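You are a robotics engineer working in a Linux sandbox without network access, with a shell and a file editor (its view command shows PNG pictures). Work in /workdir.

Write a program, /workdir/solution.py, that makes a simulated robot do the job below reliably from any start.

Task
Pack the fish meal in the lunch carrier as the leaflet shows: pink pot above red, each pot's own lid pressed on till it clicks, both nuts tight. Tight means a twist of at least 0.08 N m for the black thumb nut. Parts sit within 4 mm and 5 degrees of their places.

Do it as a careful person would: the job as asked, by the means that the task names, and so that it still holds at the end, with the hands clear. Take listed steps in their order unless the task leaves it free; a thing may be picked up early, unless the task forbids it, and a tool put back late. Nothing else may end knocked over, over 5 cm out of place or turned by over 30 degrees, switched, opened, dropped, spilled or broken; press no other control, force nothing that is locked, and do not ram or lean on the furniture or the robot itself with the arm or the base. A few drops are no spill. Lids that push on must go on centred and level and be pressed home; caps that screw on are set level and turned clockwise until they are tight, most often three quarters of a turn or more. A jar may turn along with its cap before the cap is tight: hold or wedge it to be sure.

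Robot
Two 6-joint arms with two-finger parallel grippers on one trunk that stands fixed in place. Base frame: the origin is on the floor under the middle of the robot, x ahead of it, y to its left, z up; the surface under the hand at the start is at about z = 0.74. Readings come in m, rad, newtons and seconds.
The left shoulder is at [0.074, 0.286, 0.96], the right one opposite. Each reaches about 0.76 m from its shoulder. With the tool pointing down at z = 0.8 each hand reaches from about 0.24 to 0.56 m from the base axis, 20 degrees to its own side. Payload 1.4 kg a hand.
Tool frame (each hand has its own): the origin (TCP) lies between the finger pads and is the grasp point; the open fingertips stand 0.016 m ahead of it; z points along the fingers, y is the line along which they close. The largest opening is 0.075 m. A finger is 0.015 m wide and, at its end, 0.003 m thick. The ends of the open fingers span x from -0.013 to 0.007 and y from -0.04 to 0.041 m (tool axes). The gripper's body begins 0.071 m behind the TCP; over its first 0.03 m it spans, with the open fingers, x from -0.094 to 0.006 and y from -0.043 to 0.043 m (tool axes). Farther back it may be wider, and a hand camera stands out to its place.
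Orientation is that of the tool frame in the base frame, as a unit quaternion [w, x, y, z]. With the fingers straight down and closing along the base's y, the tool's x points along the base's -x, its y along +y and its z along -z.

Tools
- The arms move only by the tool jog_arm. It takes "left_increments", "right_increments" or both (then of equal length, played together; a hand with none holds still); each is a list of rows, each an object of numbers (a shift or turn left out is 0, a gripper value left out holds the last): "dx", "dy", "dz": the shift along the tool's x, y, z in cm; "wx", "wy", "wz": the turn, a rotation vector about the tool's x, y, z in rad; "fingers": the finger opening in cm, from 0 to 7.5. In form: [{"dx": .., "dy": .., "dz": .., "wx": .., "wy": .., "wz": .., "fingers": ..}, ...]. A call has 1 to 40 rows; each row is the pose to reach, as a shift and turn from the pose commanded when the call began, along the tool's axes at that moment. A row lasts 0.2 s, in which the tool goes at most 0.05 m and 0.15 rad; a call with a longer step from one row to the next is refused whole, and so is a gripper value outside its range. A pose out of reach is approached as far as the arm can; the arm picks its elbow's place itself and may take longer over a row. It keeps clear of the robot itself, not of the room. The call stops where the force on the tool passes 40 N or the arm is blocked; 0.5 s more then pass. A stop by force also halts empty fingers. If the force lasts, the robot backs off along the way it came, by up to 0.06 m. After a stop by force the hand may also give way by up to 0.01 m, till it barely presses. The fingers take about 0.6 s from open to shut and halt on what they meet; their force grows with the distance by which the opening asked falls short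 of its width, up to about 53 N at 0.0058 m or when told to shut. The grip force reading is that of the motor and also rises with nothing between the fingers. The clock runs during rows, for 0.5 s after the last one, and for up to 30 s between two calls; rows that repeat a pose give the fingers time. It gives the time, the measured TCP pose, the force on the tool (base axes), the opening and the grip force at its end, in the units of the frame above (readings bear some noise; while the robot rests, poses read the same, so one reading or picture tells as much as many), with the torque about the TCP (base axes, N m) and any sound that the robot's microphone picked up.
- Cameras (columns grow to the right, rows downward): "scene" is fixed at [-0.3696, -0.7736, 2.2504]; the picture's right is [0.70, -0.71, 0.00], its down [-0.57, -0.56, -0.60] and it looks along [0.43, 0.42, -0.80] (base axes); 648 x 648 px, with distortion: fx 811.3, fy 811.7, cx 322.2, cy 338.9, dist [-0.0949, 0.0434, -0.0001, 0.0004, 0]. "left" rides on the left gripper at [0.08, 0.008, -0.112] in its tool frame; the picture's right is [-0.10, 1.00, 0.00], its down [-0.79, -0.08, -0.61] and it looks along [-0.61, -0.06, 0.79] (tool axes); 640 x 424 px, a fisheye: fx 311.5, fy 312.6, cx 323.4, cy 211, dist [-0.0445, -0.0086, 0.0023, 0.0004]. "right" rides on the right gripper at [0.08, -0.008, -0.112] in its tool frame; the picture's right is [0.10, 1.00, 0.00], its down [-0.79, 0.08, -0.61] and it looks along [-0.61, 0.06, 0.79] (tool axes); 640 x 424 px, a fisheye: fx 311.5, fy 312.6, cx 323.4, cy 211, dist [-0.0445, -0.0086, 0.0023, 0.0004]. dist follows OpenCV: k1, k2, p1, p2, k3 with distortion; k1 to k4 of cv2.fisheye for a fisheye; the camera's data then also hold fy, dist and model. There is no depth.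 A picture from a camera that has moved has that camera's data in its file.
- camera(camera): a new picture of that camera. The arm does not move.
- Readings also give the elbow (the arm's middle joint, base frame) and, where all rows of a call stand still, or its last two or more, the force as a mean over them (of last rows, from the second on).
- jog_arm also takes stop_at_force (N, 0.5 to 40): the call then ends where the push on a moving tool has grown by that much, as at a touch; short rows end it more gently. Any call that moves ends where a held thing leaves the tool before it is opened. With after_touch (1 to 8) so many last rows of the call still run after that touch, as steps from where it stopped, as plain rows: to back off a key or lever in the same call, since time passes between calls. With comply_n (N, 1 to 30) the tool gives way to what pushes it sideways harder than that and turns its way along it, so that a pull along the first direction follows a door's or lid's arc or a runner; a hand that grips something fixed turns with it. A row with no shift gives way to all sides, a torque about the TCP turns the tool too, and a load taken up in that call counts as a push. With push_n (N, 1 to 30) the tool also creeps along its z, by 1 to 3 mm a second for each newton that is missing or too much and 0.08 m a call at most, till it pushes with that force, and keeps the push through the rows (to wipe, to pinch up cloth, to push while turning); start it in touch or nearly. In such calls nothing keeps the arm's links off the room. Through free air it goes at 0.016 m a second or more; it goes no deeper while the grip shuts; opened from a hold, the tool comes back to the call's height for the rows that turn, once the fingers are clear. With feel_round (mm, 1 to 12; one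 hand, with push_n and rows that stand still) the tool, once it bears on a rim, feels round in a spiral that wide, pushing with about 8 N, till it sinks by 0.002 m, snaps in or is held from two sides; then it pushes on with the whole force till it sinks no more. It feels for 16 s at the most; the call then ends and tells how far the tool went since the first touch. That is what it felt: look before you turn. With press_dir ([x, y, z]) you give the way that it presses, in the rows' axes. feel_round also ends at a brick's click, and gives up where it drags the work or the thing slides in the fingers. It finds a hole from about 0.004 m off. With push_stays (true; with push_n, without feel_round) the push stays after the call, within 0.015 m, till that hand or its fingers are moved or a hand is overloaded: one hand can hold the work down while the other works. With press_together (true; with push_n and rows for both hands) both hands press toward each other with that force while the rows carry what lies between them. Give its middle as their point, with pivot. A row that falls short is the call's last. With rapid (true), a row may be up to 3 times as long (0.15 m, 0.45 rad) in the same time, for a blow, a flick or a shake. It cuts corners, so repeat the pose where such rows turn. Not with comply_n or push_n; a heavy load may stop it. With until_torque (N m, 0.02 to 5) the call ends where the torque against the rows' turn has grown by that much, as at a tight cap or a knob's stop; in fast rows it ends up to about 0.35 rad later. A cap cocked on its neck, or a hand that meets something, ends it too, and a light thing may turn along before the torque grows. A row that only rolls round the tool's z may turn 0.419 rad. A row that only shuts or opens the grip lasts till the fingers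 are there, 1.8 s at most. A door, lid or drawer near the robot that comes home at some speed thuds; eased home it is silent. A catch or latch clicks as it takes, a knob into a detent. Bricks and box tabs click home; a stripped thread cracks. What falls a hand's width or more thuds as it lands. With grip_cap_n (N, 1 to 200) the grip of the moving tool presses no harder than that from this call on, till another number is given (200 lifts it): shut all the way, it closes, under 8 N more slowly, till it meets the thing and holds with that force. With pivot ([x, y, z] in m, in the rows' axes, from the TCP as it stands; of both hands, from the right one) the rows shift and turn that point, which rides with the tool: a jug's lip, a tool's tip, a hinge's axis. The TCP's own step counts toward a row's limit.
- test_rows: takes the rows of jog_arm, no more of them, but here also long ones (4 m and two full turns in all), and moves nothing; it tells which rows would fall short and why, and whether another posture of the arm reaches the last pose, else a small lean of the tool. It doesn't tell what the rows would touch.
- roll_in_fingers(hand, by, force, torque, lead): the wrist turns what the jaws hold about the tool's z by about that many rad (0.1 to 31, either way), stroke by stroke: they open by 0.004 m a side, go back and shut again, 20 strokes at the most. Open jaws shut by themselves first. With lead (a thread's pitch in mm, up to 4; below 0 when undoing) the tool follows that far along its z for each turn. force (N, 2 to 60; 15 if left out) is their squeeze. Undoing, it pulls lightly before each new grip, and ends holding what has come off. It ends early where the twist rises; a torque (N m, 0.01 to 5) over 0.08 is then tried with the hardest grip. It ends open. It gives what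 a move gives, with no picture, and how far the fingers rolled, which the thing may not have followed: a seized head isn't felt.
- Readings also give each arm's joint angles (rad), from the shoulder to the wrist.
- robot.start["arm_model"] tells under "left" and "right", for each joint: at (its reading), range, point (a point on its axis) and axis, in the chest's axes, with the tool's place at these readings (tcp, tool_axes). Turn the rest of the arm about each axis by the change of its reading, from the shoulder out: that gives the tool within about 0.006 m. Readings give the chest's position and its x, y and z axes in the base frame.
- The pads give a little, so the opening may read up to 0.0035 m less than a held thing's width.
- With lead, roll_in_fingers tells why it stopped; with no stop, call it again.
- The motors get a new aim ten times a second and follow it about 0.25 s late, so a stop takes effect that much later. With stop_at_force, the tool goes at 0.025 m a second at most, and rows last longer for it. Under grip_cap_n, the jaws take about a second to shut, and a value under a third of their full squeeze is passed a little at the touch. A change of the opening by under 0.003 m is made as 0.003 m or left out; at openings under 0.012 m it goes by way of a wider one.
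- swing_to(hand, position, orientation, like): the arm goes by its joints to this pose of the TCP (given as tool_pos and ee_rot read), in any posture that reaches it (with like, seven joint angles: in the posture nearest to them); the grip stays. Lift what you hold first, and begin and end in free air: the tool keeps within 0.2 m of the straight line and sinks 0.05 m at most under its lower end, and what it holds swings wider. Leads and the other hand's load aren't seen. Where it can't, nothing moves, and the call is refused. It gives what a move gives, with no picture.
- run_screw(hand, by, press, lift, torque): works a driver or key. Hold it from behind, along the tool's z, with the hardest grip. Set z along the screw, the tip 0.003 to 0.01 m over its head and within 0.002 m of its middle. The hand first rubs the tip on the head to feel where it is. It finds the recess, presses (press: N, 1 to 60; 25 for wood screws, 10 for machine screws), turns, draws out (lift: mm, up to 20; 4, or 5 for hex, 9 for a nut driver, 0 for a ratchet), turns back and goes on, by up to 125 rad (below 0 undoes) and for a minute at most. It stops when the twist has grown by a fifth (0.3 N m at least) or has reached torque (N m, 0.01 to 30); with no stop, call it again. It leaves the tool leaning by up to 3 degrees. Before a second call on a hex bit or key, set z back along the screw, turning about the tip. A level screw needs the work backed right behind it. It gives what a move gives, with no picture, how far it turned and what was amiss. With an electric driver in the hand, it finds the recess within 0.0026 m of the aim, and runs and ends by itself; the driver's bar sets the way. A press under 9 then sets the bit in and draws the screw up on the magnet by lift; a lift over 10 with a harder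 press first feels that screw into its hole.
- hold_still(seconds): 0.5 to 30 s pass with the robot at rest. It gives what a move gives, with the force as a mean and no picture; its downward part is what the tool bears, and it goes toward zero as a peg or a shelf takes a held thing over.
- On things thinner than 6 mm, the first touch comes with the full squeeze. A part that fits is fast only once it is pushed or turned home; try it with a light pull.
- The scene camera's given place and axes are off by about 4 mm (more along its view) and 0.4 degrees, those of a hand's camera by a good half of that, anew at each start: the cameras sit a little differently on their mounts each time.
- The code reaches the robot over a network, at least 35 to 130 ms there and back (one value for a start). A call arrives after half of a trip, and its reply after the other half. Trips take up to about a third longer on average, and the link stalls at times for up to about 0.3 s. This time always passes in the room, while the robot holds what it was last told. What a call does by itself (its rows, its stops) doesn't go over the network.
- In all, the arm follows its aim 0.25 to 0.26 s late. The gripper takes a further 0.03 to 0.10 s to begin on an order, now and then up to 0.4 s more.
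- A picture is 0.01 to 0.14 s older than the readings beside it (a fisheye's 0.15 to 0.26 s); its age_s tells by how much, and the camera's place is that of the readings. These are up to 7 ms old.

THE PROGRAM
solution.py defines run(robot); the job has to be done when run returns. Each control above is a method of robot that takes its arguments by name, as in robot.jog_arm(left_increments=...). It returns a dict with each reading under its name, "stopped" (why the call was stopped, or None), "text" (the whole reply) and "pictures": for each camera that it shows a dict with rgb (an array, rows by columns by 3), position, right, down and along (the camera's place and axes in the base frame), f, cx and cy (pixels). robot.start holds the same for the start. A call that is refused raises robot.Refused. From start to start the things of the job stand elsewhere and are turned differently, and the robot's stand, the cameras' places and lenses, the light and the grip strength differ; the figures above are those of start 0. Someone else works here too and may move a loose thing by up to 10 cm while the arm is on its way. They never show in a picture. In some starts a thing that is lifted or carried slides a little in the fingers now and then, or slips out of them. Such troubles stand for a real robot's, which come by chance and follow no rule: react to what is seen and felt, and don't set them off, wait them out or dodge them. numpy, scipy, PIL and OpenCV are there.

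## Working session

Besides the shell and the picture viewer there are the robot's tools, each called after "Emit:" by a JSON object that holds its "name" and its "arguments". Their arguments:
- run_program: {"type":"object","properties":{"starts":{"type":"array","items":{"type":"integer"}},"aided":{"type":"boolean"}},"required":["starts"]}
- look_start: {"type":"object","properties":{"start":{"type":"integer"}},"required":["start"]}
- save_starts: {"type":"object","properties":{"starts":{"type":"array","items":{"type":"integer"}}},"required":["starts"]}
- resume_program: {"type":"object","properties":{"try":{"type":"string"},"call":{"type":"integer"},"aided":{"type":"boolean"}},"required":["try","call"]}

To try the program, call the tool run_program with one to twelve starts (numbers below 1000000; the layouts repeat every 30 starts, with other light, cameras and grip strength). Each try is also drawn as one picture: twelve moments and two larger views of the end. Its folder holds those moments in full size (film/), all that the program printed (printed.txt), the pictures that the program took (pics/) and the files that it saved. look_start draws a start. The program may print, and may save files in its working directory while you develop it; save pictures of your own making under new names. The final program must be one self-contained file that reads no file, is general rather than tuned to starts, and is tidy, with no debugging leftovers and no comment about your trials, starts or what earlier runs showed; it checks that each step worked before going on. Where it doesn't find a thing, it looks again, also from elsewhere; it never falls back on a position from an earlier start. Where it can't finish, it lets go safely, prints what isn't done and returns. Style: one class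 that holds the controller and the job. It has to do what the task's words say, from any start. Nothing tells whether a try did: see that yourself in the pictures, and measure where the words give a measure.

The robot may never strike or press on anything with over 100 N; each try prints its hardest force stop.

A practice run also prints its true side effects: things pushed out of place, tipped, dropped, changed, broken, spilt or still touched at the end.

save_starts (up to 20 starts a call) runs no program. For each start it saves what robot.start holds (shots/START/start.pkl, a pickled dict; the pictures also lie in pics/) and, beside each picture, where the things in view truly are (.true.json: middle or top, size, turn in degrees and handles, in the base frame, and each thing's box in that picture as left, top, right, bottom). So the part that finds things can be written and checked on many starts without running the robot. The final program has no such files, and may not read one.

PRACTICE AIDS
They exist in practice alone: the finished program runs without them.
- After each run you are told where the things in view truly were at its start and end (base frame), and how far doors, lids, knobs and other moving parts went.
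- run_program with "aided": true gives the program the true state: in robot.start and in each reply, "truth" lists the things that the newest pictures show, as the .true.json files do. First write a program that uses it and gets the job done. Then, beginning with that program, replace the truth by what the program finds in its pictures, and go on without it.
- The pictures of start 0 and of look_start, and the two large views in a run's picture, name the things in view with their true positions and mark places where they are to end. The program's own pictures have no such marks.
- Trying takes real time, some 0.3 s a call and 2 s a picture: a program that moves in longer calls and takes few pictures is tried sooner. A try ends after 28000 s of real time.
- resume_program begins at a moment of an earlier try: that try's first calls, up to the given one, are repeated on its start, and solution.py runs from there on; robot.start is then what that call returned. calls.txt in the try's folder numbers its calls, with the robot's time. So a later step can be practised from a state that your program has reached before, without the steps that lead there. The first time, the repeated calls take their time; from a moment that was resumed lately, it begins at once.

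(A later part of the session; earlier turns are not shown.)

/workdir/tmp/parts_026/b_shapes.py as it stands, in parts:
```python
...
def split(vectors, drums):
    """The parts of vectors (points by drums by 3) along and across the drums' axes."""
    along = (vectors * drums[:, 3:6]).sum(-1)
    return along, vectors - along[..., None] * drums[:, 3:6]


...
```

```bash
cd /workdir; cat > t62.py <<'E'
import sys
for run in sys.argv[1:]:
    n=0; out=[]
    for l in [l.split() for l in open(f'runs/{run}/calls.txt')]:
        if l[-1]=='camera': n+=1
        if l[-1] in('swing_to','test_rows'): out.append('%s%s(p%d)'%(l[-1][0],l[0],n))
    print(run,' '.join(out),'end',l[0],n)
E
python3 t62.py 026_start23 026_start22 026_start26
```

```text
026_start23 s1(p0) s2(p0) t45(p16) t46(p16) t93(p22) t199(p44) t276(p60) t341(p76) t405(p92) t489(p112) t578(p130) t658(p150) t731(p166) t792(p182) t871(p200) t964(p220) t1034(p238) t1105(p256) s1196(p278) t1243(p294) t1488(p336) t1489(p336) t1490(p336) t1491(p336) t1492(p336) t1493(p336) t1494(p336) s1583(p358) s1607(p362) s1630(p366) s1653(p370) s1677(p374) s1700(p378) s1724(p382) end 1728 382
026_start22 s1(p0) s2(p0) t45(p16) t46(p16) t94(p22) t183(p42) t281(p64) s288(p66) t311(p74) t371(p90) t441(p108) t518(p126) t607(p148) t691(p170) t762(p188) t837(p208) t913(p226) t988(p244) t1047(p260) t1128(p278) t1129(p278) t1130(p278) t1164(p284) t1408(p326) s1640(p398) t1659(p400) end 1962 442
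026_start26 s1(p0) s2(p0) t45(p16) t46(p16) t93(p22) t171(p38) t257(p56) t325(p74) t396(p90) t469(p108) t554(p126) t640(p148) t702(p164) t769(p182) t849(p202) t933(p222) t993(p238) s1076(p260) t1078(p260) t1151(p282) t1152(p282) t1153(p282) t1393(p322) end 1745 388
```

View /workdir/runs/026_start23/film.png

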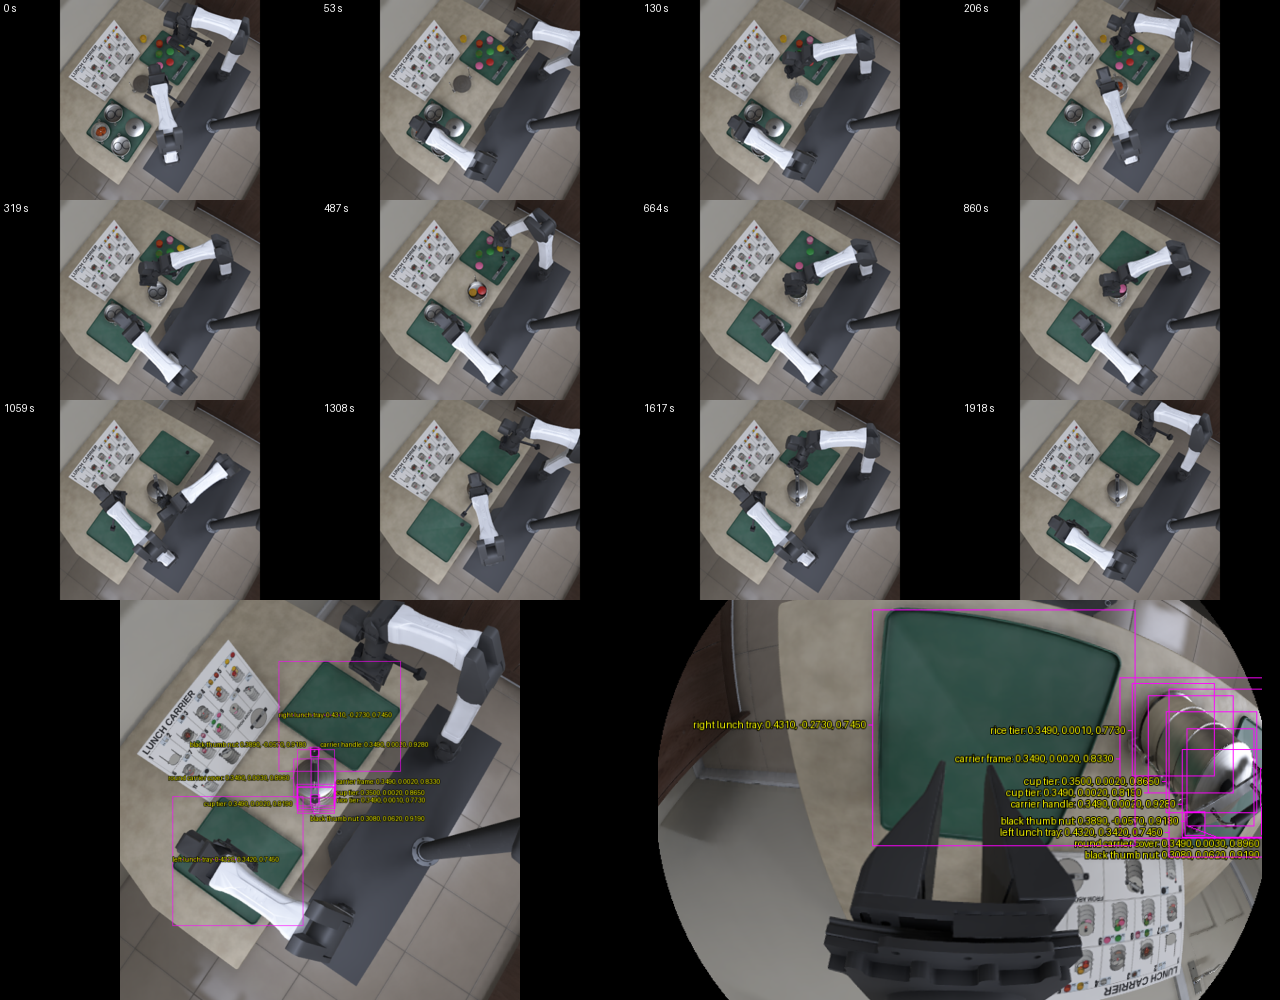

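```bash
cd /workdir; ls; cmp solution.py packer.py && echo same; ls tmp | head -50
```

```text
__pycache__
align.py
ba.py
base.py
build.sh
caltest.py
devrun.py
dv.py
ed.py
exp.py
exp2.py
fitkin.py
fitkin2.py
fitkin3.py
fric.py
geo.py
geo2.py
kin.py
lv.sh
mock.py
mont.py
packer.py
parts
pics
plot.py
pose0.py
rp.py
runs
shots
solution.py
start0
t1.py
t10.py
t11.py
t12.py
t13.py
t14.py
t15.py
t16.py
t17.py
t18.py
t19.py
t2.py
t20.py
t21.py
t22.py
t23.py
t24.py
t25.py
t26.py
t27.py
t28.py
t29.py
t3.py
t30.py
t31.py
t32.py
t33.py
t34.py
t35.py
t36.py
t37.py
t38.py
t39.py
t4.py
t40.py
t41.py
t42.py
t43.py
t44.py
t45.py
t46.py
t47.py
t48.py
t49.py
t5.py
t50.py
t51.py
t52.py
t53.py
t54.py
t55.py
t56.py
t57.py
t58.py
t59.py
t6.py
t60.py
t61.py
t62.py
t7.py
t8.py
t9.py
tmp
vis.py
same
D.pkl
S0.pkl
S1.pkl
S11.pkl
S12.pkl
S14.pkl
S15.pkl
S18.pkl
S2.pkl
S5.pkl
S6.pkl
S7.pkl
S9.pkl
V018_start1.pkl
V018_start11.pkl
V018_start14.pkl
V018_start15.pkl
V018_start18.pkl
V018_start2.pkl
V018_start5.pkl
V018_start6.pkl
V018_start7.pkl
V019_start0.pkl
V019_start12.pkl
V019_start3.pkl
V019_start9.pkl
VT.pkl
a.png
a.txt
b.png
b.txt
ba_005_start0.pkl
ba_005_start12.pkl
m.png
m1.txt
m2.txt
mask_005_start0_left.npy
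mask_005_start0_right.npy
mask_005_start12_left.npy
mask_005_start12_right.npy
nuts.pkl
o.txt
o1
o2
packer_019b.py
parts_021
parts_022
parts_023
parts_024
parts_025
```

```bash
cd /workdir; cat t59.py; cat t62.py; wc -l parts/*
```

```text
"""crops round a base point from an unlogged run: run first last x y z half(mm)"""
import sys,glob,json
from rp import *
run,a,b=sys.argv[1],int(sys.argv[2]),int(sys.argv[3]); p=np.array(sys.argv[4:7],float); half=float(sys.argv[7])*MM
F=sorted(glob.glob(f'runs/{run}/pics/*.png'),key=lambda f:int(f.split('/')[-1].split('_')[0]))[3:]
ims={'left':[],'right':[]}
for i in range(a,b+1):
    f=F[i-1]; d=json.load(open(f[:-3]+'json')); d['rgb']=cv2.imread(f)[...,::-1].copy()
    v=new_view(d,pose_of(d['position'],np.array([d['right'],d['down'],d['along']]).T),[])
    u=to_pixels(v,p[None])[0]; h=half*v.focal[0]/np.linalg.norm(p-v.pose[:3,3])
    im=cv2.resize(cv2.getRectSubPix((255*(d['rgb'][...,::-1]/255)**.7).astype(np.uint8),(int(2*h),int(2*h)),tuple(map(float,u))),(240,240),interpolation=cv2.INTER_CUBIC)
    cv2.putText(im,str(i),(3,14),0,.5,(0,255,255)); ims[f.split('_')[-1][:-4]].append(im)
show(*[row(x[i:i+5]) for x in ims.values() for i in range(0,len(x),5)])
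import sys
for run in sys.argv[1:]:
    n=0; out=[]
    for l in [l.split() for l in open(f'runs/{run}/calls.txt')]:
        if l[-1]=='camera': n+=1
        if l[-1] in('swing_to','test_rows'): out.append('%s%s(p%d)'%(l[-1][0],l[0],n))
    print(run,' '.join(out),'end',l[0],n)
  164 parts/a_geo.py
  116 parts/b_shapes.py
  248 parts/c_vision.py
  267 parts/d_find.py
  199 parts/e_reach.py
  701 parts/f_job.py
 1695 total
```

```bash
cd /workdir; sed -n 1,360p parts/f_job.py
```

```text
# ---------------------------------------------------------------- the controller and the job

WORKTOP = (0.17, 0.82, -0.62, 0.62)
# For the left hand, mirrored for the right: x, y, z, and heading, pitch and lean in degrees.
LOOKOUTS = ((0.32, 0.32, 0.98, 0, 0, 0), (0.29, 0.33, 0.95, -80, 5, 10), (0.42, 0.38, 0.92, -55, 25, 0),
            (0.42, 0.33, 0.93, 5, 18, 0), (0.36, 0.32, 0.89, -20, 38, 0), (0.34, 0.22, 0.98, 65, 8, -12),
            (0.33, 0.13, 1.0, 5, 14, 10), (0.33, 0.15, 0.99, -45, 15, -10))
# Where the idle hand watches from, measured from the carrier; the second place shows both rods' ends.
WATCH, ROD_WATCH = (-0.06, 0.265, 0.985, -20, 13, 0), (0.1, 0.21, 0.95, -62, 20, 0)
CARRIER_X, CARRIER_YAW = 0.34, -47 * DEG
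FIRST_TIER, HANDLE_LEVEL, LOOSE_NUT, TIGHT_NUT, THREAD = 0.008, 0.167, 0.178, 0.172, 0.001
TIGHT_TWIST = 0.17
AWKWARD = 4.5
ATTEMPTS = 7


def lookout(arm, row):
    x, y, z, heading, pitch, lean = row
    side = SIDE[arm.hand]
    return shift(x, side * y, z) @ pointing(side * heading * DEG, pitch * DEG, side * lean * DEG)


class LunchPacker:
    """Drives both arms and packs the carrier. A step that goes wrong raises RuntimeError and is tried again."""

    def __init__(self, robot):
        self.robot = robot
        self.troubles = (RuntimeError, robot.Refused)
        self.arms = {hand: SimpleNamespace(hand=hand, fix=np.zeros(15), mount=camera_mount(hand), trim=np.zeros(6),
                                           load=(0.0, PAD), held=None, grasp=None) for hand in SIDE}
        self.things, self.stack, self.trays, self.clicked = [], [], [], False
        self.undone = [name_of(*part) for part in PARTS]
        self.note(robot.start)
        for arm in self.arms.values():
            arm.sent, arm.aim, self.active = arm.q, self.tool(arm), arm

    # -------- the arms

    def note(self, reading):
        for hand, arm in self.arms.items():
            axes = Rotation.from_quat(np.roll(reading[f"{hand}_ee_rot"], -1)).as_matrix()
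            q = backward(hand, pose_of(reading[f"{hand}_tool_pos"], axes))
            arm.q = np.delete(reading[f"{hand}_joint angles"], 2) if q is None else q
            arm.width = reading[f"{hand}_gripper_width"]

    def call(self, control, **arguments):
        reply = getattr(self.robot, control)(**arguments)
        self.clicked |= any(sound in reply["text"] for sound in ("snap", "click"))
        if "left_tool_pos" in reply:
            self.note(reply)
        return reply

    def other(self, arm):
        return self.arms["left" if arm.hand == "right" else "right"]

    def tool(self, arm):
        return placed(arm, arm.q)

    def take_over(self, arm):
        """Commands the pose that the arm is in, so that later rows start from a known command."""
        arm.sent, arm.aim, arm.trim = arm.q, self.tool(arm), np.zeros(6)
        pose = forward(arm.hand, arm.sent)[0]
        self.call("swing_to", hand=arm.hand, position=pose[:3, 3].tolist(),
                  orientation=np.roll(Rotation.from_matrix(pose[:3, :3]).as_quat(), 1).tolist())

    def command(self, arm, pose):
        """The joint command under which the soft joints come to a pose and bear the arm's load there."""
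        q = angles_for(arm, pose)
        if q is None:
            raise RuntimeError("a pose is out of reach")
        tool, twists = forward(arm.hand, q)
        force = arm.load[0] * UP
        return q + arm.trim + twists.T @ np.r_[force, np.cross(apply(tool, arm.load[1]), force)] / JOINT_STIFFNESS

    def rows(self, arm, commands, **fingers):
        """Joint commands as the arguments of jog_arm."""
        origin = inverse(forward(arm.hand, arm.sent)[0])
        steps = [origin @ forward(arm.hand, q)[0] for q in commands]
        names, rows, last = ("dx", "dy", "dz", "wx", "wy", "wz"), [], np.zeros(3)
        for step in steps:
            spin = rotvec(step)
            last = spin * (1 - 2 * np.pi / np.linalg.norm(spin)) if spin @ last < -np.pi else spin
            rows.append(dict(zip(names, np.r_[100 * step[:3, 3], last].tolist()), **fingers))
        return {f"{arm.hand}_increments": rows}

    def play(self, arm, commands, fingers=None, **options):
        reply = self.call("jog_arm", **self.rows(arm, commands, **fingers or {}), **options)
        arm.sent = commands[-1]
        if reply["stopped"] or "out of reach" in reply["text"]:
            raise RuntimeError(reply["stopped"] or "the arm fell short of a pose")

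    def move(self, arm, *poses, step=0.03):
        """Goes through poses on straight lines."""
        way, commands = [arm.aim], [arm.sent]
        for pose in poses:
            way += between(way[-1], pose, step)
        for q in [self.command(arm, pose) for pose in way[1:]]:
            count = len(between(forward(arm.hand, commands[-1])[0], forward(arm.hand, q)[0], 0.034))
            commands.extend(np.linspace(commands[-1], q, count + 1)[1:])
        arm.aim = way[-1]
        for first in range(1, len(commands), 20):
            self.play(arm, commands[first:first + 20])

    def set_fingers(self, arm, opening, squeeze=200):
        self.play(arm, [arm.sent] * 2, {"fingers": 100 * opening}, grip_cap_n=squeeze)

    def correct(self, arm, pose):
        """Trims the command by part of what the joints lack to a pose."""
        q = angles_for(arm, pose)
        if q is not None:
            arm.trim = np.clip(arm.trim + 0.6 * (q - arm.q), -0.04, 0.04)

    def home_in(self, arm, pose, tolerance=0.8 * MM):
        """Goes to a pose and trims until the readings agree with it. Gives the distance that is left."""
        for allowance in (1, 1, 1, 1.2, 1.5, 2, 3, np.inf):
            self.move(arm, pose, step=0.015)
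            error = self.tool(arm)[:3, 3] - pose[:3, 3]
            twist = np.linalg.norm(rotvec(self.tool(arm) @ inverse(pose)))
            if max(np.linalg.norm(error * (1, 1, 0.5)), twist / 12) < allowance * tolerance:
                return np.linalg.norm(error)
            self.correct(arm, pose)

    def steer(self, arm, goal, step):
        """Goes up or down in short moves, keeping to the line. Tells whether nothing held the hand back."""
        for pose in between(arm.aim, goal, step):
            self.move(arm, pose)
            lag = self.tool(arm)[2, 3] - pose[2, 3]
            if lag > 0.011:
                return False
            self.correct(arm, shift(z=lag) @ pose)
        return True

    def route(self, arm, start, goal, held, grasp):
        """A way from pose to pose: up, over everything and down. A load stays low, yet higher than the loose
        parts are tall, wherever they may have got to."""
        points, floor = hand_points(arm.width)[::3], 0.80
        height = min(max(start[2, 3], goal[2, 3]), 0.97)
        if held:
            points, height = np.r_[points, apply(grasp, foot_points(held))], min(start[2, 3], goal[2, 3])
            heights = [thing.shape.height for thing in self.loose() if thing is not held]
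            tallest = 0 if held.kind == "frame" else max(heights + [SHAPES["nut"].height])
            floor = min(floor, TRAY + tallest + 0.014)
        drums = drums_of([thing for thing in self.things if thing is not held])
        way = [within_reach(arm, pose) for pose in arc(arm, start, goal, height)]
        for _ in range(2):
            rises = [max(headroom(apply(pose, points), drums, floor), 0) for pose in way]
            way = [within_reach(arm, shift(z=max(rises[max(i - 1, 0):i + 2])) @ pose) for i, pose in enumerate(way)]
        first, last = (max(pair, key=lambda pose: pose[2, 3]) for pair in ((start, way[0]), (goal, way[-1])))
        return [first, first, *way[1:-1], last, last, goal, goal]

    def travel(self, arm, goal):
        self.move(arm, *self.route(arm, arm.aim, goal, arm.held, arm.grasp))

    def reachable(self, arm, thing, plan):
        """Asks the robot whether the arm gets to a part and on to its seat, past the trunk and the other arm."""
        try:
            commands = []
            for way in (self.route(arm, arm.aim, plan.pose, None, None),
                        self.route(arm, plan.pose, plan.end, thing, inverse(plan.grip))):
                steps = [self.command(arm, pose) for a, b in zip(way, way[1:]) for pose in between(a, b, 0.02)]
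                commands += steps[::len(steps) // 18 + 1] + steps[-1:]
            return "every row is in reach" in self.call("test_rows", **self.rows(arm, commands))["text"]
        except self.troubles:
            return False

    def stand_by(self, arm, watch=WATCH):
        """Takes a hand out of the other's way, to where its camera watches the carrier."""
        pose = lookout(arm, LOOKOUTS[0])
        if self.stack:
            pose = within_reach(arm, shift(*self.stack[0].pose[:2, 3]) @ lookout(arm, watch))
        if np.linalg.norm(pose - arm.aim) > 0.02:
            arm.trim = np.zeros(6)
            self.travel(arm, pose)
            self.set_fingers(arm, 0.014)

    # -------- the eyes

    def shoot(self, arm):
        picture = self.call("camera", camera=arm.hand)["pictures"][arm.hand]
        return picture, arm.q, [(self.tool(each), each.width) for each in self.arms.values()]

    def view(self, arm, shot=None):
        picture, q, hands = shot or self.shoot(arm)
        view = new_view(picture, camera_pose(arm, q), hands)
        view.arm, view.q, view.play = arm, q, np.zeros(6)
        return view

    def survey(self, arm, variant):
        """Pictures of this hand's half of the table from all round; each variant looks from elsewhere."""
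        shots = []
        self.travel(arm, lookout(arm, LOOKOUTS[0]))
        self.set_fingers(arm, 0.075)
        for row in LOOKOUTS:
            pose = lookout(arm, np.add(row, np.multiply(variant % 3, (0.01, 0.03, 0, 8, 0, 0))))
            self.travel(arm, within_reach(arm, pose))
            shots.append(self.shoot(arm))
        return shots

    def explore(self, attempt):
        """Calibrates both arms on their own pictures and finds the trays and all parts."""
        arms, views = list(self.arms.values()), []
        for arm in arms:
            self.take_over(arm)
        for hand in SIDE:
            arm = self.use(hand)
            shots = self.survey(arm, attempt)
            arm.mount = mount_from_fingers(hand, [shot[0] for shot in shots], arm.width)
            views += [self.view(arm, shot) for shot in shots]
        pairs = matched_rays(views)
        calibrate(arms, views, [], pairs, np.maximum(0.04 * 0.7 ** np.arange(14), 0.0012))
        things, self.trays = detect(PARTS, views, WORKTOP, []), find_trays(views)
        if len(things) < len(PARTS) / 2:
            raise RuntimeError("the parts are not to be seen")
        offset = np.median([thing.pose[2, 3] - self.floor_at(thing.pose) for thing in things])
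        for arm in arms:
            arm.fix[8] -= offset
        for view in views:
            view.pose = shift(z=-offset) @ view.pose
        for thing in things:
            thing.pose = upright([*thing.pose[:2, 3], self.floor_at(thing.pose)], yaw_of(thing.pose))
        calibrate(arms, views, things, pairs, [0.0012] * 5)
        things += detect(missing(things), views, WORKTOP, things)
        for arm in arms:
            arm.aim = placed(arm, arm.sent)
        self.things, self.trays = things, find_trays(views)
        return things

    def floor_at(self, pose):
        return TRAY if depth_in(self.trays, pose) > 0 else TABLE

    def loose(self):
        return [thing for thing in self.things if not thing.seat]

    def in_carrier(self, thing):
        return bool(self.stack) and (bool(thing.seat) or apart(thing.pose, self.stack[0].pose) < 0.085)

    def restack(self):
        """Sets the packed parts back where their seats have them."""
        frame = self.stack[0]
        frame.pose = upright(frame.pose[:3, 3], yaw_of(frame.pose))
        for thing in self.stack[1:]:
            thing.pose = thing.seat.base.pose @ thing.seat.offset

    def look(self, arm, target=None):
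        """Measures a target, what stands with it and what the hand holds. Tells how well the target shows."""
        views, group, held = [self.view(arm)], [], arm.held
        if target and self.in_carrier(target):
            views.append(self.view(self.other(arm)))
            self.restack()
            group = self.stack + [target] * (not target.seat)
        elif target:
            near = sorted(self.loose(), key=lambda thing: apart(thing.pose, target.pose))[:4]
            group = [t for t in near if t is not held and apart(t.pose, target.pose) < 0.13]
        if held:
            if held.shape.round and tilt_of(arm.grip @ arm.grasp) < 3 * DEG:
                arm.grasp[:3, :3] = arm.grip[:3, :3].T
            held.pose = self.tool(arm) @ arm.grasp
        scenery = [thing for thing in self.things if thing not in group and thing is not held]
        locate(views, group, target, held, self.tool(arm), scenery)
        if held:
            arm.grasp = inverse(self.tool(arm)) @ held.pose
        return support(group if target and target.seat else [target or held], views, self.things)

    def confirm(self, arm, target):
        if self.look(arm, target) < FAINT:
            (self.stack[0] if target.seat else target).lost = True
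            raise RuntimeError(f"the {target.name} is not where it was")

    def find_again(self, arm, variant):
        """Surveys one half of the table anew and finds what has moved or has not been seen yet."""
        views = [self.view(arm, shot) for shot in self.survey(arm, variant)]
        if self.stack and self.stack[0].lost:
            self.find_carrier(views)
        for thing in self.loose():
            if not thing.lost and thing.pose[1, 3] * SIDE[arm.hand] > 0:
                near, others = nearest_views(views, thing.pose, 5), [t for t in self.things if t is not thing]
                refine([thing], near, others, spread(2, 2, 0.3, 1.5))
                thing.lost = support([thing], near, self.things) < SEEN
        known = [thing for thing in self.things if thing.seat or not thing.lost]
        for found in detect(missing(known), views, WORKTOP, known):
            thing = next((t for t in self.loose() if t.lost and t.name == found.name), None)
            if thing:
                thing.pose, thing.lost = found.pose, False
            else:
                self.things.append(found)

    def find_carrier(self, views):
        frame = self.stack[0]
        top = [thing for thing in self.stack if thing.shape.radius > 0.05][-1]
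        (x, y), yaw, guesses = frame.pose[:2, 3], yaw_of(frame.pose), []
        for pose in candidates(top.kind, views, (x - 0.13, x + 0.13, y - 0.13, y + 0.13), top.pose[2, 3])[:4]:
            frame.pose, near = upright([*pose[:2, 3], TABLE]), nearest_views(views, pose, 5)
            turn_to_fit(frame, near)
            frame.pose = upright(frame.pose[:3, 3], yaw + wrap(yaw_of(frame.pose) - yaw, np.pi))
            self.restack()
            refine(self.stack, near, self.loose(), spread(3, 2, 0.3, 2))
            guesses.append((support(self.stack, near, self.things), frame.pose))
        score, frame.pose = max(guesses, key=lambda guess: guess[0])
        frame.lost = score < SEEN
        self.restack()

    # -------- picking and placing

    def plan(self, arm, thing, seats, obstacles):
        """The best way for a hand to take a part to one of some seats, or None."""
        how, here = HANDLING[thing.kind], upright(thing.pose[:3, 3], yaw_of(thing.pose))
        drums = np.r_[drums_of([t for t in obstacles if t is not thing]), rims_of(self.trays)]
        spins = [turn(2, angle * DEG) for angle in range(0, 360, 10 if thing.shape.round else 180)]
        taking, leaving = hand_points(how.opening, how.width), hand_points(how.parting)

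        def rise(seat):
            return max(seat.mouth - how.entry, 0) + how.hover if seat.base else 0.02

        options, best = [], np.inf
        for price, grip in sorted(grips_of(thing.kind), key=lambda entry: entry[0]):
            if price > best + 1:
                break
            takes = [(strain(arm, here @ spin @ grip, 0.04, taking, drums), spin) for spin in spins]
            takes = [(cost + 2.5 * sum(alike(here @ spin @ grip, pose) for pose in thing.tried), spin)
                     for cost, spin in takes if cost < np.inf]
            if not takes:
                continue
            leaves = [(strain(arm, seat_pose(seat) @ spin @ grip, rise(seat), leaving, drums), spin, seat)
                      for seat in seats for spin in spins]
            rest, end, seat = min(leaves, key=lambda leave: leave[0])
            for first, spin in takes * bool(rest < np.inf):
                best = min(best, price + first + rest)
                options.append(SimpleNamespace(
                    cost=price + first + rest, hand=arm.hand, grip=spin @ grip, pose=here @ spin @ grip,
                    end=shift(z=rise(seat)) @ seat_pose(seat) @ end @ grip,
                    seat=new_seat(seat.base, seat.offset @ end @ inverse(spin), seat.mouth)))
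        options.sort(key=lambda option: option.cost)
        return next((option for option in options[:25] if self.reachable(arm, thing, option)), None)

    def holds(self, arm, thing):
        return arm.width > MM and abs(arm.width - HANDLING[thing.kind].width) < 3.5 * MM

    def pick(self, arm, thing, grip):
        how = HANDLING[thing.kind]
        depth = thing.shape.height - how.tips

        def above(height):
            return upright(thing.pose[:3, 3] + height * UP, yaw_of(thing.pose)) @ grip

        arm.trim = np.zeros(6)
        thing.tried.append(above(0))
        self.travel(arm, within_reach(arm, above(depth + 0.04)))
        self.set_fingers(arm, how.opening)
        self.confirm(arm, thing)
        self.home_in(arm, above(depth + 0.008), 1.5 * MM)
        self.confirm(arm, thing)
        if not self.steer(arm, above(0), 0.006) or self.home_in(arm, above(0), MM) > 4 * MM:
            raise RuntimeError(f"the fingers don't get down round the {thing.name}")
        pose = thing.pose
        if self.look(arm, thing) < FAINT:
            thing.pose = pose
        self.set_fingers(arm, 0, how.squeeze)
        if not self.holds(arm, thing):
```

```bash
cd /workdir; sed -n 360,701p parts/f_job.py
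```

```text
        if not self.holds(arm, thing):
            raise RuntimeError(f"the fingers missed the {thing.name}")
        arm.held, arm.grip, arm.grasp = thing, grip, inverse(self.tool(arm)) @ thing.pose
        if not self.in_carrier(thing):
            thing.home = upright(thing.pose[:3, 3], yaw_of(thing.pose))
        arm.load = thing.shape.weight, arm.grasp[:3, 3]
        self.move(arm, shift(z=0.02) @ arm.aim, shift(z=0.02) @ arm.aim, step=0.008)
        if not self.holds(arm, thing) or self.look(arm) < FAINT:
            raise RuntimeError(f"the {thing.name} is not in the fingers as it should be")

    def over(self, arm, seat, height):
        """The tool's pose that has the held part at a height over its seat."""
        return shift(z=height) @ seat_pose(seat) @ inverse(arm.grasp)

    def set_down(self, arm, seat):
        self.travel(arm, self.over(arm, seat, 0.02))
        self.look(arm)
        self.home_in(arm, self.over(arm, seat, 0.01), 1.5 * MM)
        self.steer(arm, self.over(arm, seat, -0.009), 0.004)
        thing = self.let_go(arm)
        thing.pose = upright([*thing.pose[:2, 3], seat.offset[2, 3]], yaw_of(thing.pose))
        self.confirm(arm, thing)

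    def insert(self, arm, seat):
        """Lines the held part up over its seat by sight, lowers it and sees that it went in. Further tries aim
        nearer and farther, as the camera is least sure of distance."""
        thing, how = arm.held, HANDLING[arm.held.kind]
        entry = seat.mouth - how.entry
        if self.in_carrier(thing):
            self.steer(arm, shift(z=entry + how.hover - height_over(thing, seat)) @ arm.aim, 0.01)
            self.look(arm)
        self.travel(arm, self.over(arm, seat, entry + how.hover))
        self.confirm(arm, seat.base)
        for farther in np.array([0, 0, -1.7, 1.7, -3.2, 3.2]) * MM:
            mark = shifted_seat(seat, farther * np.cross(arm.aim[:3, 1], UP))
            for gap in (0.012, 0.007, 0.004, 0.004, 0.004, 0.004):
                if side_miss(thing, mark) > 1.5 * MM:
                    self.home_in(arm, self.over(arm, mark, max(height_over(thing, mark), entry + gap)), MM)
                self.steer(arm, self.over(arm, mark, entry + gap), 0.01)
                self.home_in(arm, self.over(arm, mark, entry + gap), max(0.8 * MM, gap / 8))
                self.confirm(arm, seat.base)
                if gap < 0.005 and side_miss(thing, mark) < 0.9 * MM:
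                    break
            down = self.over(arm, mark, -0.009)
            if self.steer(arm, shift(z=entry + 0.002) @ down, 0.002):
                self.steer(arm, down, 0.008 if entry > 0.03 else 0.003)
            self.confirm(arm, seat.base)
            if seated(thing, seat, 5 * MM):
                return
            self.steer(arm, self.over(arm, seat, entry + 0.014), 0.01)
            self.confirm(arm, seat.base)
        raise RuntimeError(f"the {thing.name} does not go in")

    def let_go(self, arm):
        """Stops bearing on a part that stands by itself, opens the fingers and lifts them clear of it."""
        thing, how = arm.held, HANDLING[arm.held.kind]
        arm.load = 0.0, PAD
        self.move(arm, shift(z=MM) @ self.tool(arm))
        thing.pose, arm.held = self.tool(arm) @ arm.grasp, None
        self.set_fingers(arm, how.parting)
        self.steer(arm, shift(z=thing.shape.height - how.tips + 0.02) @ arm.aim, 0.008)
        return thing

    def free_seats(self, arm, thing):
        """Flat, empty places within easy reach."""
        spots, others = [], [other for other in self.things if other is not thing]
        for x, y in product(np.arange(0.32, 0.5, 0.015), SIDE[arm.hand] * np.arange(0.04, 0.55, 0.015)):
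            pose = upright((x, y, self.floor_at(shift(x, y))), yaw_of(thing.pose))
            depth, reach = depth_in(self.trays, pose), apart(pose, pose_of(shoulder(arm.hand)))
            if depth > -0.08 and abs(depth) > thing.shape.radius + 0.02 and reach < 0.48:
                room = min(room_between(new_thing(thing.kind, pose), other) for other in others)
                if room > 0.015:
                    spots.append((apart(pose, thing.pose) / 10 - min(room, 0.04), pose))
        return [new_seat(None, pose) for _, pose in sorted(spots, key=lambda spot: spot[0])[:12:2]]

    def make_room(self, arm, thing, limit):
        """Moves a part to a better place, or first what stands in its way, if that costs less than a limit."""
        seats = self.free_seats(arm, thing)
        plan = seats and self.plan(arm, thing, seats, self.things)
        alone = seats and self.plan(arm, thing, seats, self.stack)
        if alone and (not plan or plan.cost > max(alone.cost + 2, AWKWARD)):
            points = hand_points(HANDLING[thing.kind].opening)
            other = min((other for other in self.loose() if other is not thing),
                        key=lambda other: clearance(alone.pose, points, drums_of([other])))
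            seats = self.free_seats(arm, other)
            clearing = seats and not other.moved and self.plan(arm, other, seats, self.things)
            if clearing and (not plan or clearing.cost < plan.cost):
                thing, plan = other, clearing
        if not plan or plan.cost > limit:
            return False
        self.pick(arm, thing, plan.grip)
        self.set_down(arm, plan.seat)
        thing.moved = True
        return True

    def recover(self, arm):
        """Frees a hand after a step went wrong: it puts back what it holds, or opens and rises."""
        thing = arm.held
        self.take_over(arm)
        if thing and self.holds(arm, thing):
            self.set_down(arm, new_seat(None, thing.home))
            return
        if thing:
            thing.lost = True
        arm.held, arm.load = None, (0.0, PAD)
        self.set_fingers(arm, min(arm.width + 0.008, 0.075))
        if arm.aim[2, 3] < 0.96:
            self.move(arm, within_reach(arm, shift(z=0.04) @ arm.aim), step=0.015)

    def persist(self, step, *arguments):
        """Repeats a step until it gives a result."""
        for attempt in range(ATTEMPTS):
            try:
                result = step(attempt, *arguments)
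                if result:
                    return result
            except self.troubles as trouble:
                print(f"Trying again: {trouble}")
                self.free_hand()
        raise RuntimeError("a step keeps going wrong")

    def free_hand(self):
        for _ in range(3):
            try:
                return self.recover(self.active)
            except self.troubles as trouble:
                print(f"While freeing the {self.active.hand} hand: {trouble}")
        raise RuntimeError(f"the {self.active.hand} hand can't be freed")

    def use(self, hand, watch=WATCH):
        """Gives the work to one hand while the other stands by."""
        arm = self.arms[hand]
        self.active = self.other(arm)
        self.stand_by(self.active, watch)
        self.active = arm
        return arm

    def regain(self, hand, attempt, wanted=None):
        """Looks again, with this hand first, while a thing is lost or a wanted part has not been seen."""
        for side in sorted(SIDE, key=lambda side: side != hand):
            if wanted in missing(self.things) or any(thing.lost for thing in self.things):
                self.find_again(self.use(side), attempt)
        if self.stack and self.stack[0].lost:
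            raise RuntimeError("the carrier is not to be found")

    def part(self, kind, colour, hand, attempt, seat=None):
        """The loose part of this sort that is nearest to the hand's shoulder. One that has left the fingers and
        is nowhere on the table is sought at its seat."""
        self.regain(hand, attempt, (kind, colour))
        thing = min((t for t in self.loose() if (t.kind, t.colour) == (kind, colour)), default=None,
                    key=lambda t: t.lost + apart(t.pose, pose_of(shoulder(hand))))
        if thing and thing.lost and seat:
            thing.pose, thing.lost = seat.base.pose @ seat.offset, False
        if not thing or thing.lost:
            raise RuntimeError(f"the {name_of(kind, colour)} is not to be found")
        return thing

    # -------- the steps

    def stand_frame(self, attempt):
        """Stands the frame between the trays, where both hands reach over its rods."""
        frame = self.part("frame", None, "left", attempt)
        others = [thing for thing in self.things if thing is not frame]

        def crowding(spot):
            room = min(room_between(new_thing("frame", spot), other) for other in others)
            return (10 * max(depth_in(self.trays, spot) + 0.09, 0.025 - room, 0)
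                    + apart(spot, shift(CARRIER_X)))

        spot = min((upright((CARRIER_X + x, y, TABLE), CARRIER_YAW)
                    for x, y in product((0, 0.02, 0.04), np.arange(-12, 13) * 0.01)), key=crowding)
        askew = abs(wrap(yaw_of(frame.pose) - CARRIER_YAW, np.pi))
        if apart(frame.pose, spot) < 0.02 and askew < (4 + 2 * attempt) * DEG:
            frame.seat = new_seat(None, frame.pose)
            self.stack.append(frame)
            return frame
        plans = [self.plan(arm, frame, [new_seat(None, spot)], self.things) for arm in self.arms.values()]
        if not any(plans):
            raise RuntimeError("no grip reaches the frame")
        plan = min(filter(None, plans), key=lambda plan: plan.cost)
        arm = self.use(plan.hand)
        self.pick(arm, frame, plan.grip)
        self.set_down(arm, plan.seat)
        self.stand_by(arm)
        return None

    def fit_part(self, attempt, kind, colour, seat):
        hand = HANDLING[kind].hand
        thing = self.part(kind, colour, hand, attempt, seat)
        arm = self.use(hand, ROD_WATCH if seat.base.kind == "frame" else WATCH)
        plan = self.plan(arm, thing, [seat], self.things)
        if not plan or plan.cost > AWKWARD and not thing.moved:
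            if self.make_room(arm, thing, plan.cost - 1 if plan else np.inf):
                return None
        if not plan:
            raise RuntimeError(f"no grip reaches the {thing.name}")
        self.pick(arm, thing, plan.grip)
        self.clicked = False
        self.insert(arm, plan.seat)
        self.let_go(arm)
        self.confirm(arm, thing)
        if not seated(thing, plan.seat):
            raise RuntimeError(f"the {thing.name} does not sit in its place")
        thing.seat = plan.seat
        self.stack.append(thing)
        return thing

    def press_lid(self, attempt, lid):
        """Presses on a lid's middle with the shut fingertips, ever harder, until it clicks. After two tries in
        vain the lid is set on anew."""
        if attempt % 3 == 2 and not self.clicked:
            self.stack.remove(lid)
            seat, lid.seat = lid.seat, None
            self.persist(self.fit_part, lid.kind, lid.colour, seat)
        self.regain("right", attempt)
        arm = self.use("right")
        axes = (upright(UP, yaw_of(lid.pose)) @ arm.grip)[:3, :3]

        def over(gap):
            return pose_of(lid.pose[:3, 3] + (lid.shape.height + gap) * UP, axes) @ pose_of(-TIPS)

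        if apart(arm.aim, lid.pose) > 0.03:
            self.travel(arm, over(0.02))
        self.move(arm, over(0.02))
        self.set_fingers(arm, 0)
        self.confirm(arm, lid)
        self.home_in(arm, over(0.004))
        self.steer(arm, over(-0.005), 0.003)
        for force in range(4, 35, 3):
            arm.load = -force, TIPS
            self.move(arm, arm.aim, arm.aim)
            if self.clicked:
                break
        arm.load = 0.0, PAD
        self.move(arm, over(0), over(0.02), step=0.01)
        return self.clicked

    def plan_strokes(self, nut):
        """The hand, its pitch and the headings of the easiest wide clockwise stroke round a nut."""
        points, options = hand_points(HANDLING["nut"].parting), []
        drums = drums_of([thing for thing in self.things if thing is not nut])
        for arm, pitch in product(self.arms.values(), np.arange(0, 25, 6) * DEG):
            headings = azimuth_of(arm, nut.pose) + np.arange(120, -121, -15) * DEG
            costs = [strain(arm, turning_grip(nut, heading, pitch), 0.03, points, drums) for heading in headings]
            for first, last in combinations(range(len(headings)), 2):
                if 4 <= last - first <= 8:
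                    cost = max(costs[first:last + 1]) + pitch / (12 * DEG) + 0.8 * (first - last)
                    options.append((cost, arm.hand, pitch, headings[first:last + 1]))
        cost, *strokes = min(options, key=lambda option: option[0])
        if cost == np.inf:
            raise RuntimeError("no hand gets round the nut")
        return strokes

    def tighten_nut(self, attempt, nut):
        """Spins a nut down its rod in wide strokes. Near the handle the fingers grip harder and turn in small
        steps. The wrist's lag behind its command is the twist: the nut is tight when, in two strokes, it has held
        the wrist back and the wrist has sprung on as the fingers opened."""
        self.regain("right", attempt)
        hand, pitch, sweep = self.plan_strokes(nut)
        arm, opening = self.use(hand), HANDLING["nut"].parting
        sink = THREAD * (sweep[0] - sweep[-1]) / (2 * np.pi)

        def swing(headings, height=0.0):
            self.move(arm, *[turning_grip(nut, heading, pitch, height) for heading in headings])
            return arm.sent - arm.q

        def twist():
            return SIDE[hand] * JOINT_STIFFNESS[5] * (arm.trim + friction - arm.sent + arm.q)[5]

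        self.travel(arm, turning_grip(nut, sweep[0], pitch, 0.03))
        self.set_fingers(arm, opening)
        self.confirm(arm, nut)
        self.home_in(arm, turning_grip(nut, sweep[0], pitch, 0.016), MM)
        self.steer(arm, turning_grip(nut, sweep[0], pitch), 0.005)
        # Strokes with open fingers tell the lag that the joints' own friction makes.
        forth, back = np.mean([(swing(sweep), swing(sweep[::-1])) for _ in range(3)], axis=0)
        arm.trim, friction, stalls = (forth + back) / 2, (forth - back) / 2, 0
        for stroke, level in enumerate(np.arange(nut.seat.offset[2, 3] - sink, TIGHT_NUT - 2 * THREAD, -sink)):
            near, twists = level < TIGHT_NUT + THREAD / 5, [0.0]
            if near or stroke % 3 == 0:
                self.confirm(arm, nut)
                swing(sweep[:1])
            self.set_fingers(arm, 0, 30 if near else 16)
            if not self.holds(arm, nut):
                raise RuntimeError("the fingers missed the nut")
            for stage in np.arange(sweep[0] - 5 * DEG, sweep[-1] - DEG, -5 * DEG)[:, None] if near else [sweep]:
                swing(stage, -0.002 * (stroke < 3))
                twists.append(twist())
                if min(twists[-2:]) > TIGHT_TWIST:
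                    break
            self.set_fingers(arm, opening)
            stalls += min(twists[-2:]) > TIGHT_TWIST and twists[-1] - twist() > 0.1
            if stalls == 2:
                self.steer(arm, shift(z=0.03) @ arm.aim, 0.008)
                return True
            nut.seat.offset[2, 3] = max(level, TIGHT_NUT)
            nut.pose[2, 3] = seat_pose(nut.seat)[2, 3]
            arm.trim = arm.trim + (0.7 if near else 0.4) * (swing(sweep[::-1]) + friction - arm.trim)
        raise RuntimeError("the nut does not get tight")

    def add(self, kind, colour, seat, fasten=None):
        thing = self.persist(self.fit_part, kind, colour, seat)
        if fasten:
            self.persist(fasten, thing)
        self.undone.remove(thing.name)
        return thing

    def pack(self):
        """The leaflet's steps, in its order."""
        frame = self.persist(self.stand_frame)
        self.undone.remove("frame")
        self.add("rice tier", None, rod_seat(frame, FIRST_TIER))
        # Each pair of pots is laid out from here, so the second stands over the first: pink over red.
        corner = pose_of(shoulder("right"))
        for level, colours in ((1, ("yellow", "red")), (2, ("green", "pink"))):
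            tier = self.add("cup tier", None, rod_seat(frame, FIRST_TIER + level * TIER_STEP))
            rings = [new_seat(tier, shift(0, y, NEST), 0.007) for y in (RING_Y, -RING_Y)]
            rings.sort(key=lambda ring: -apart(seat_pose(ring), corner))
            pots = [self.add("pot", colour, ring) for colour, ring in zip(colours, rings)]
            for pot in pots[::-1]:
                self.add("lid", pot.colour, new_seat(pot, shift(z=0.026), 0.006), self.press_lid)
        self.add("cover", None, new_seat(tier, shift(z=TIER_STEP), NEST))
        self.add("handle", None, rod_seat(frame, HANDLE_LEVEL))
        for x in (ROD_X, -ROD_X):
            self.add("nut", "black", rod_seat(frame, LOOSE_NUT, x), self.tighten_nut)

    def work(self):
        try:
            self.persist(self.explore)
            self.pack()
        except self.troubles as trouble:
            print(f"Stopped: {trouble}")
        for arm in self.arms.values():
            try:
                self.travel(arm, lookout(arm, LOOKOUTS[0]))
            except self.troubles as trouble:
                print(f"The {arm.hand} hand stays where it is: {trouble}")
        print(f"Not done: {', '.join(self.undone)}" if self.undone else "The lunch carrier is packed.")


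def run(robot):
    LunchPacker(robot).work()
```

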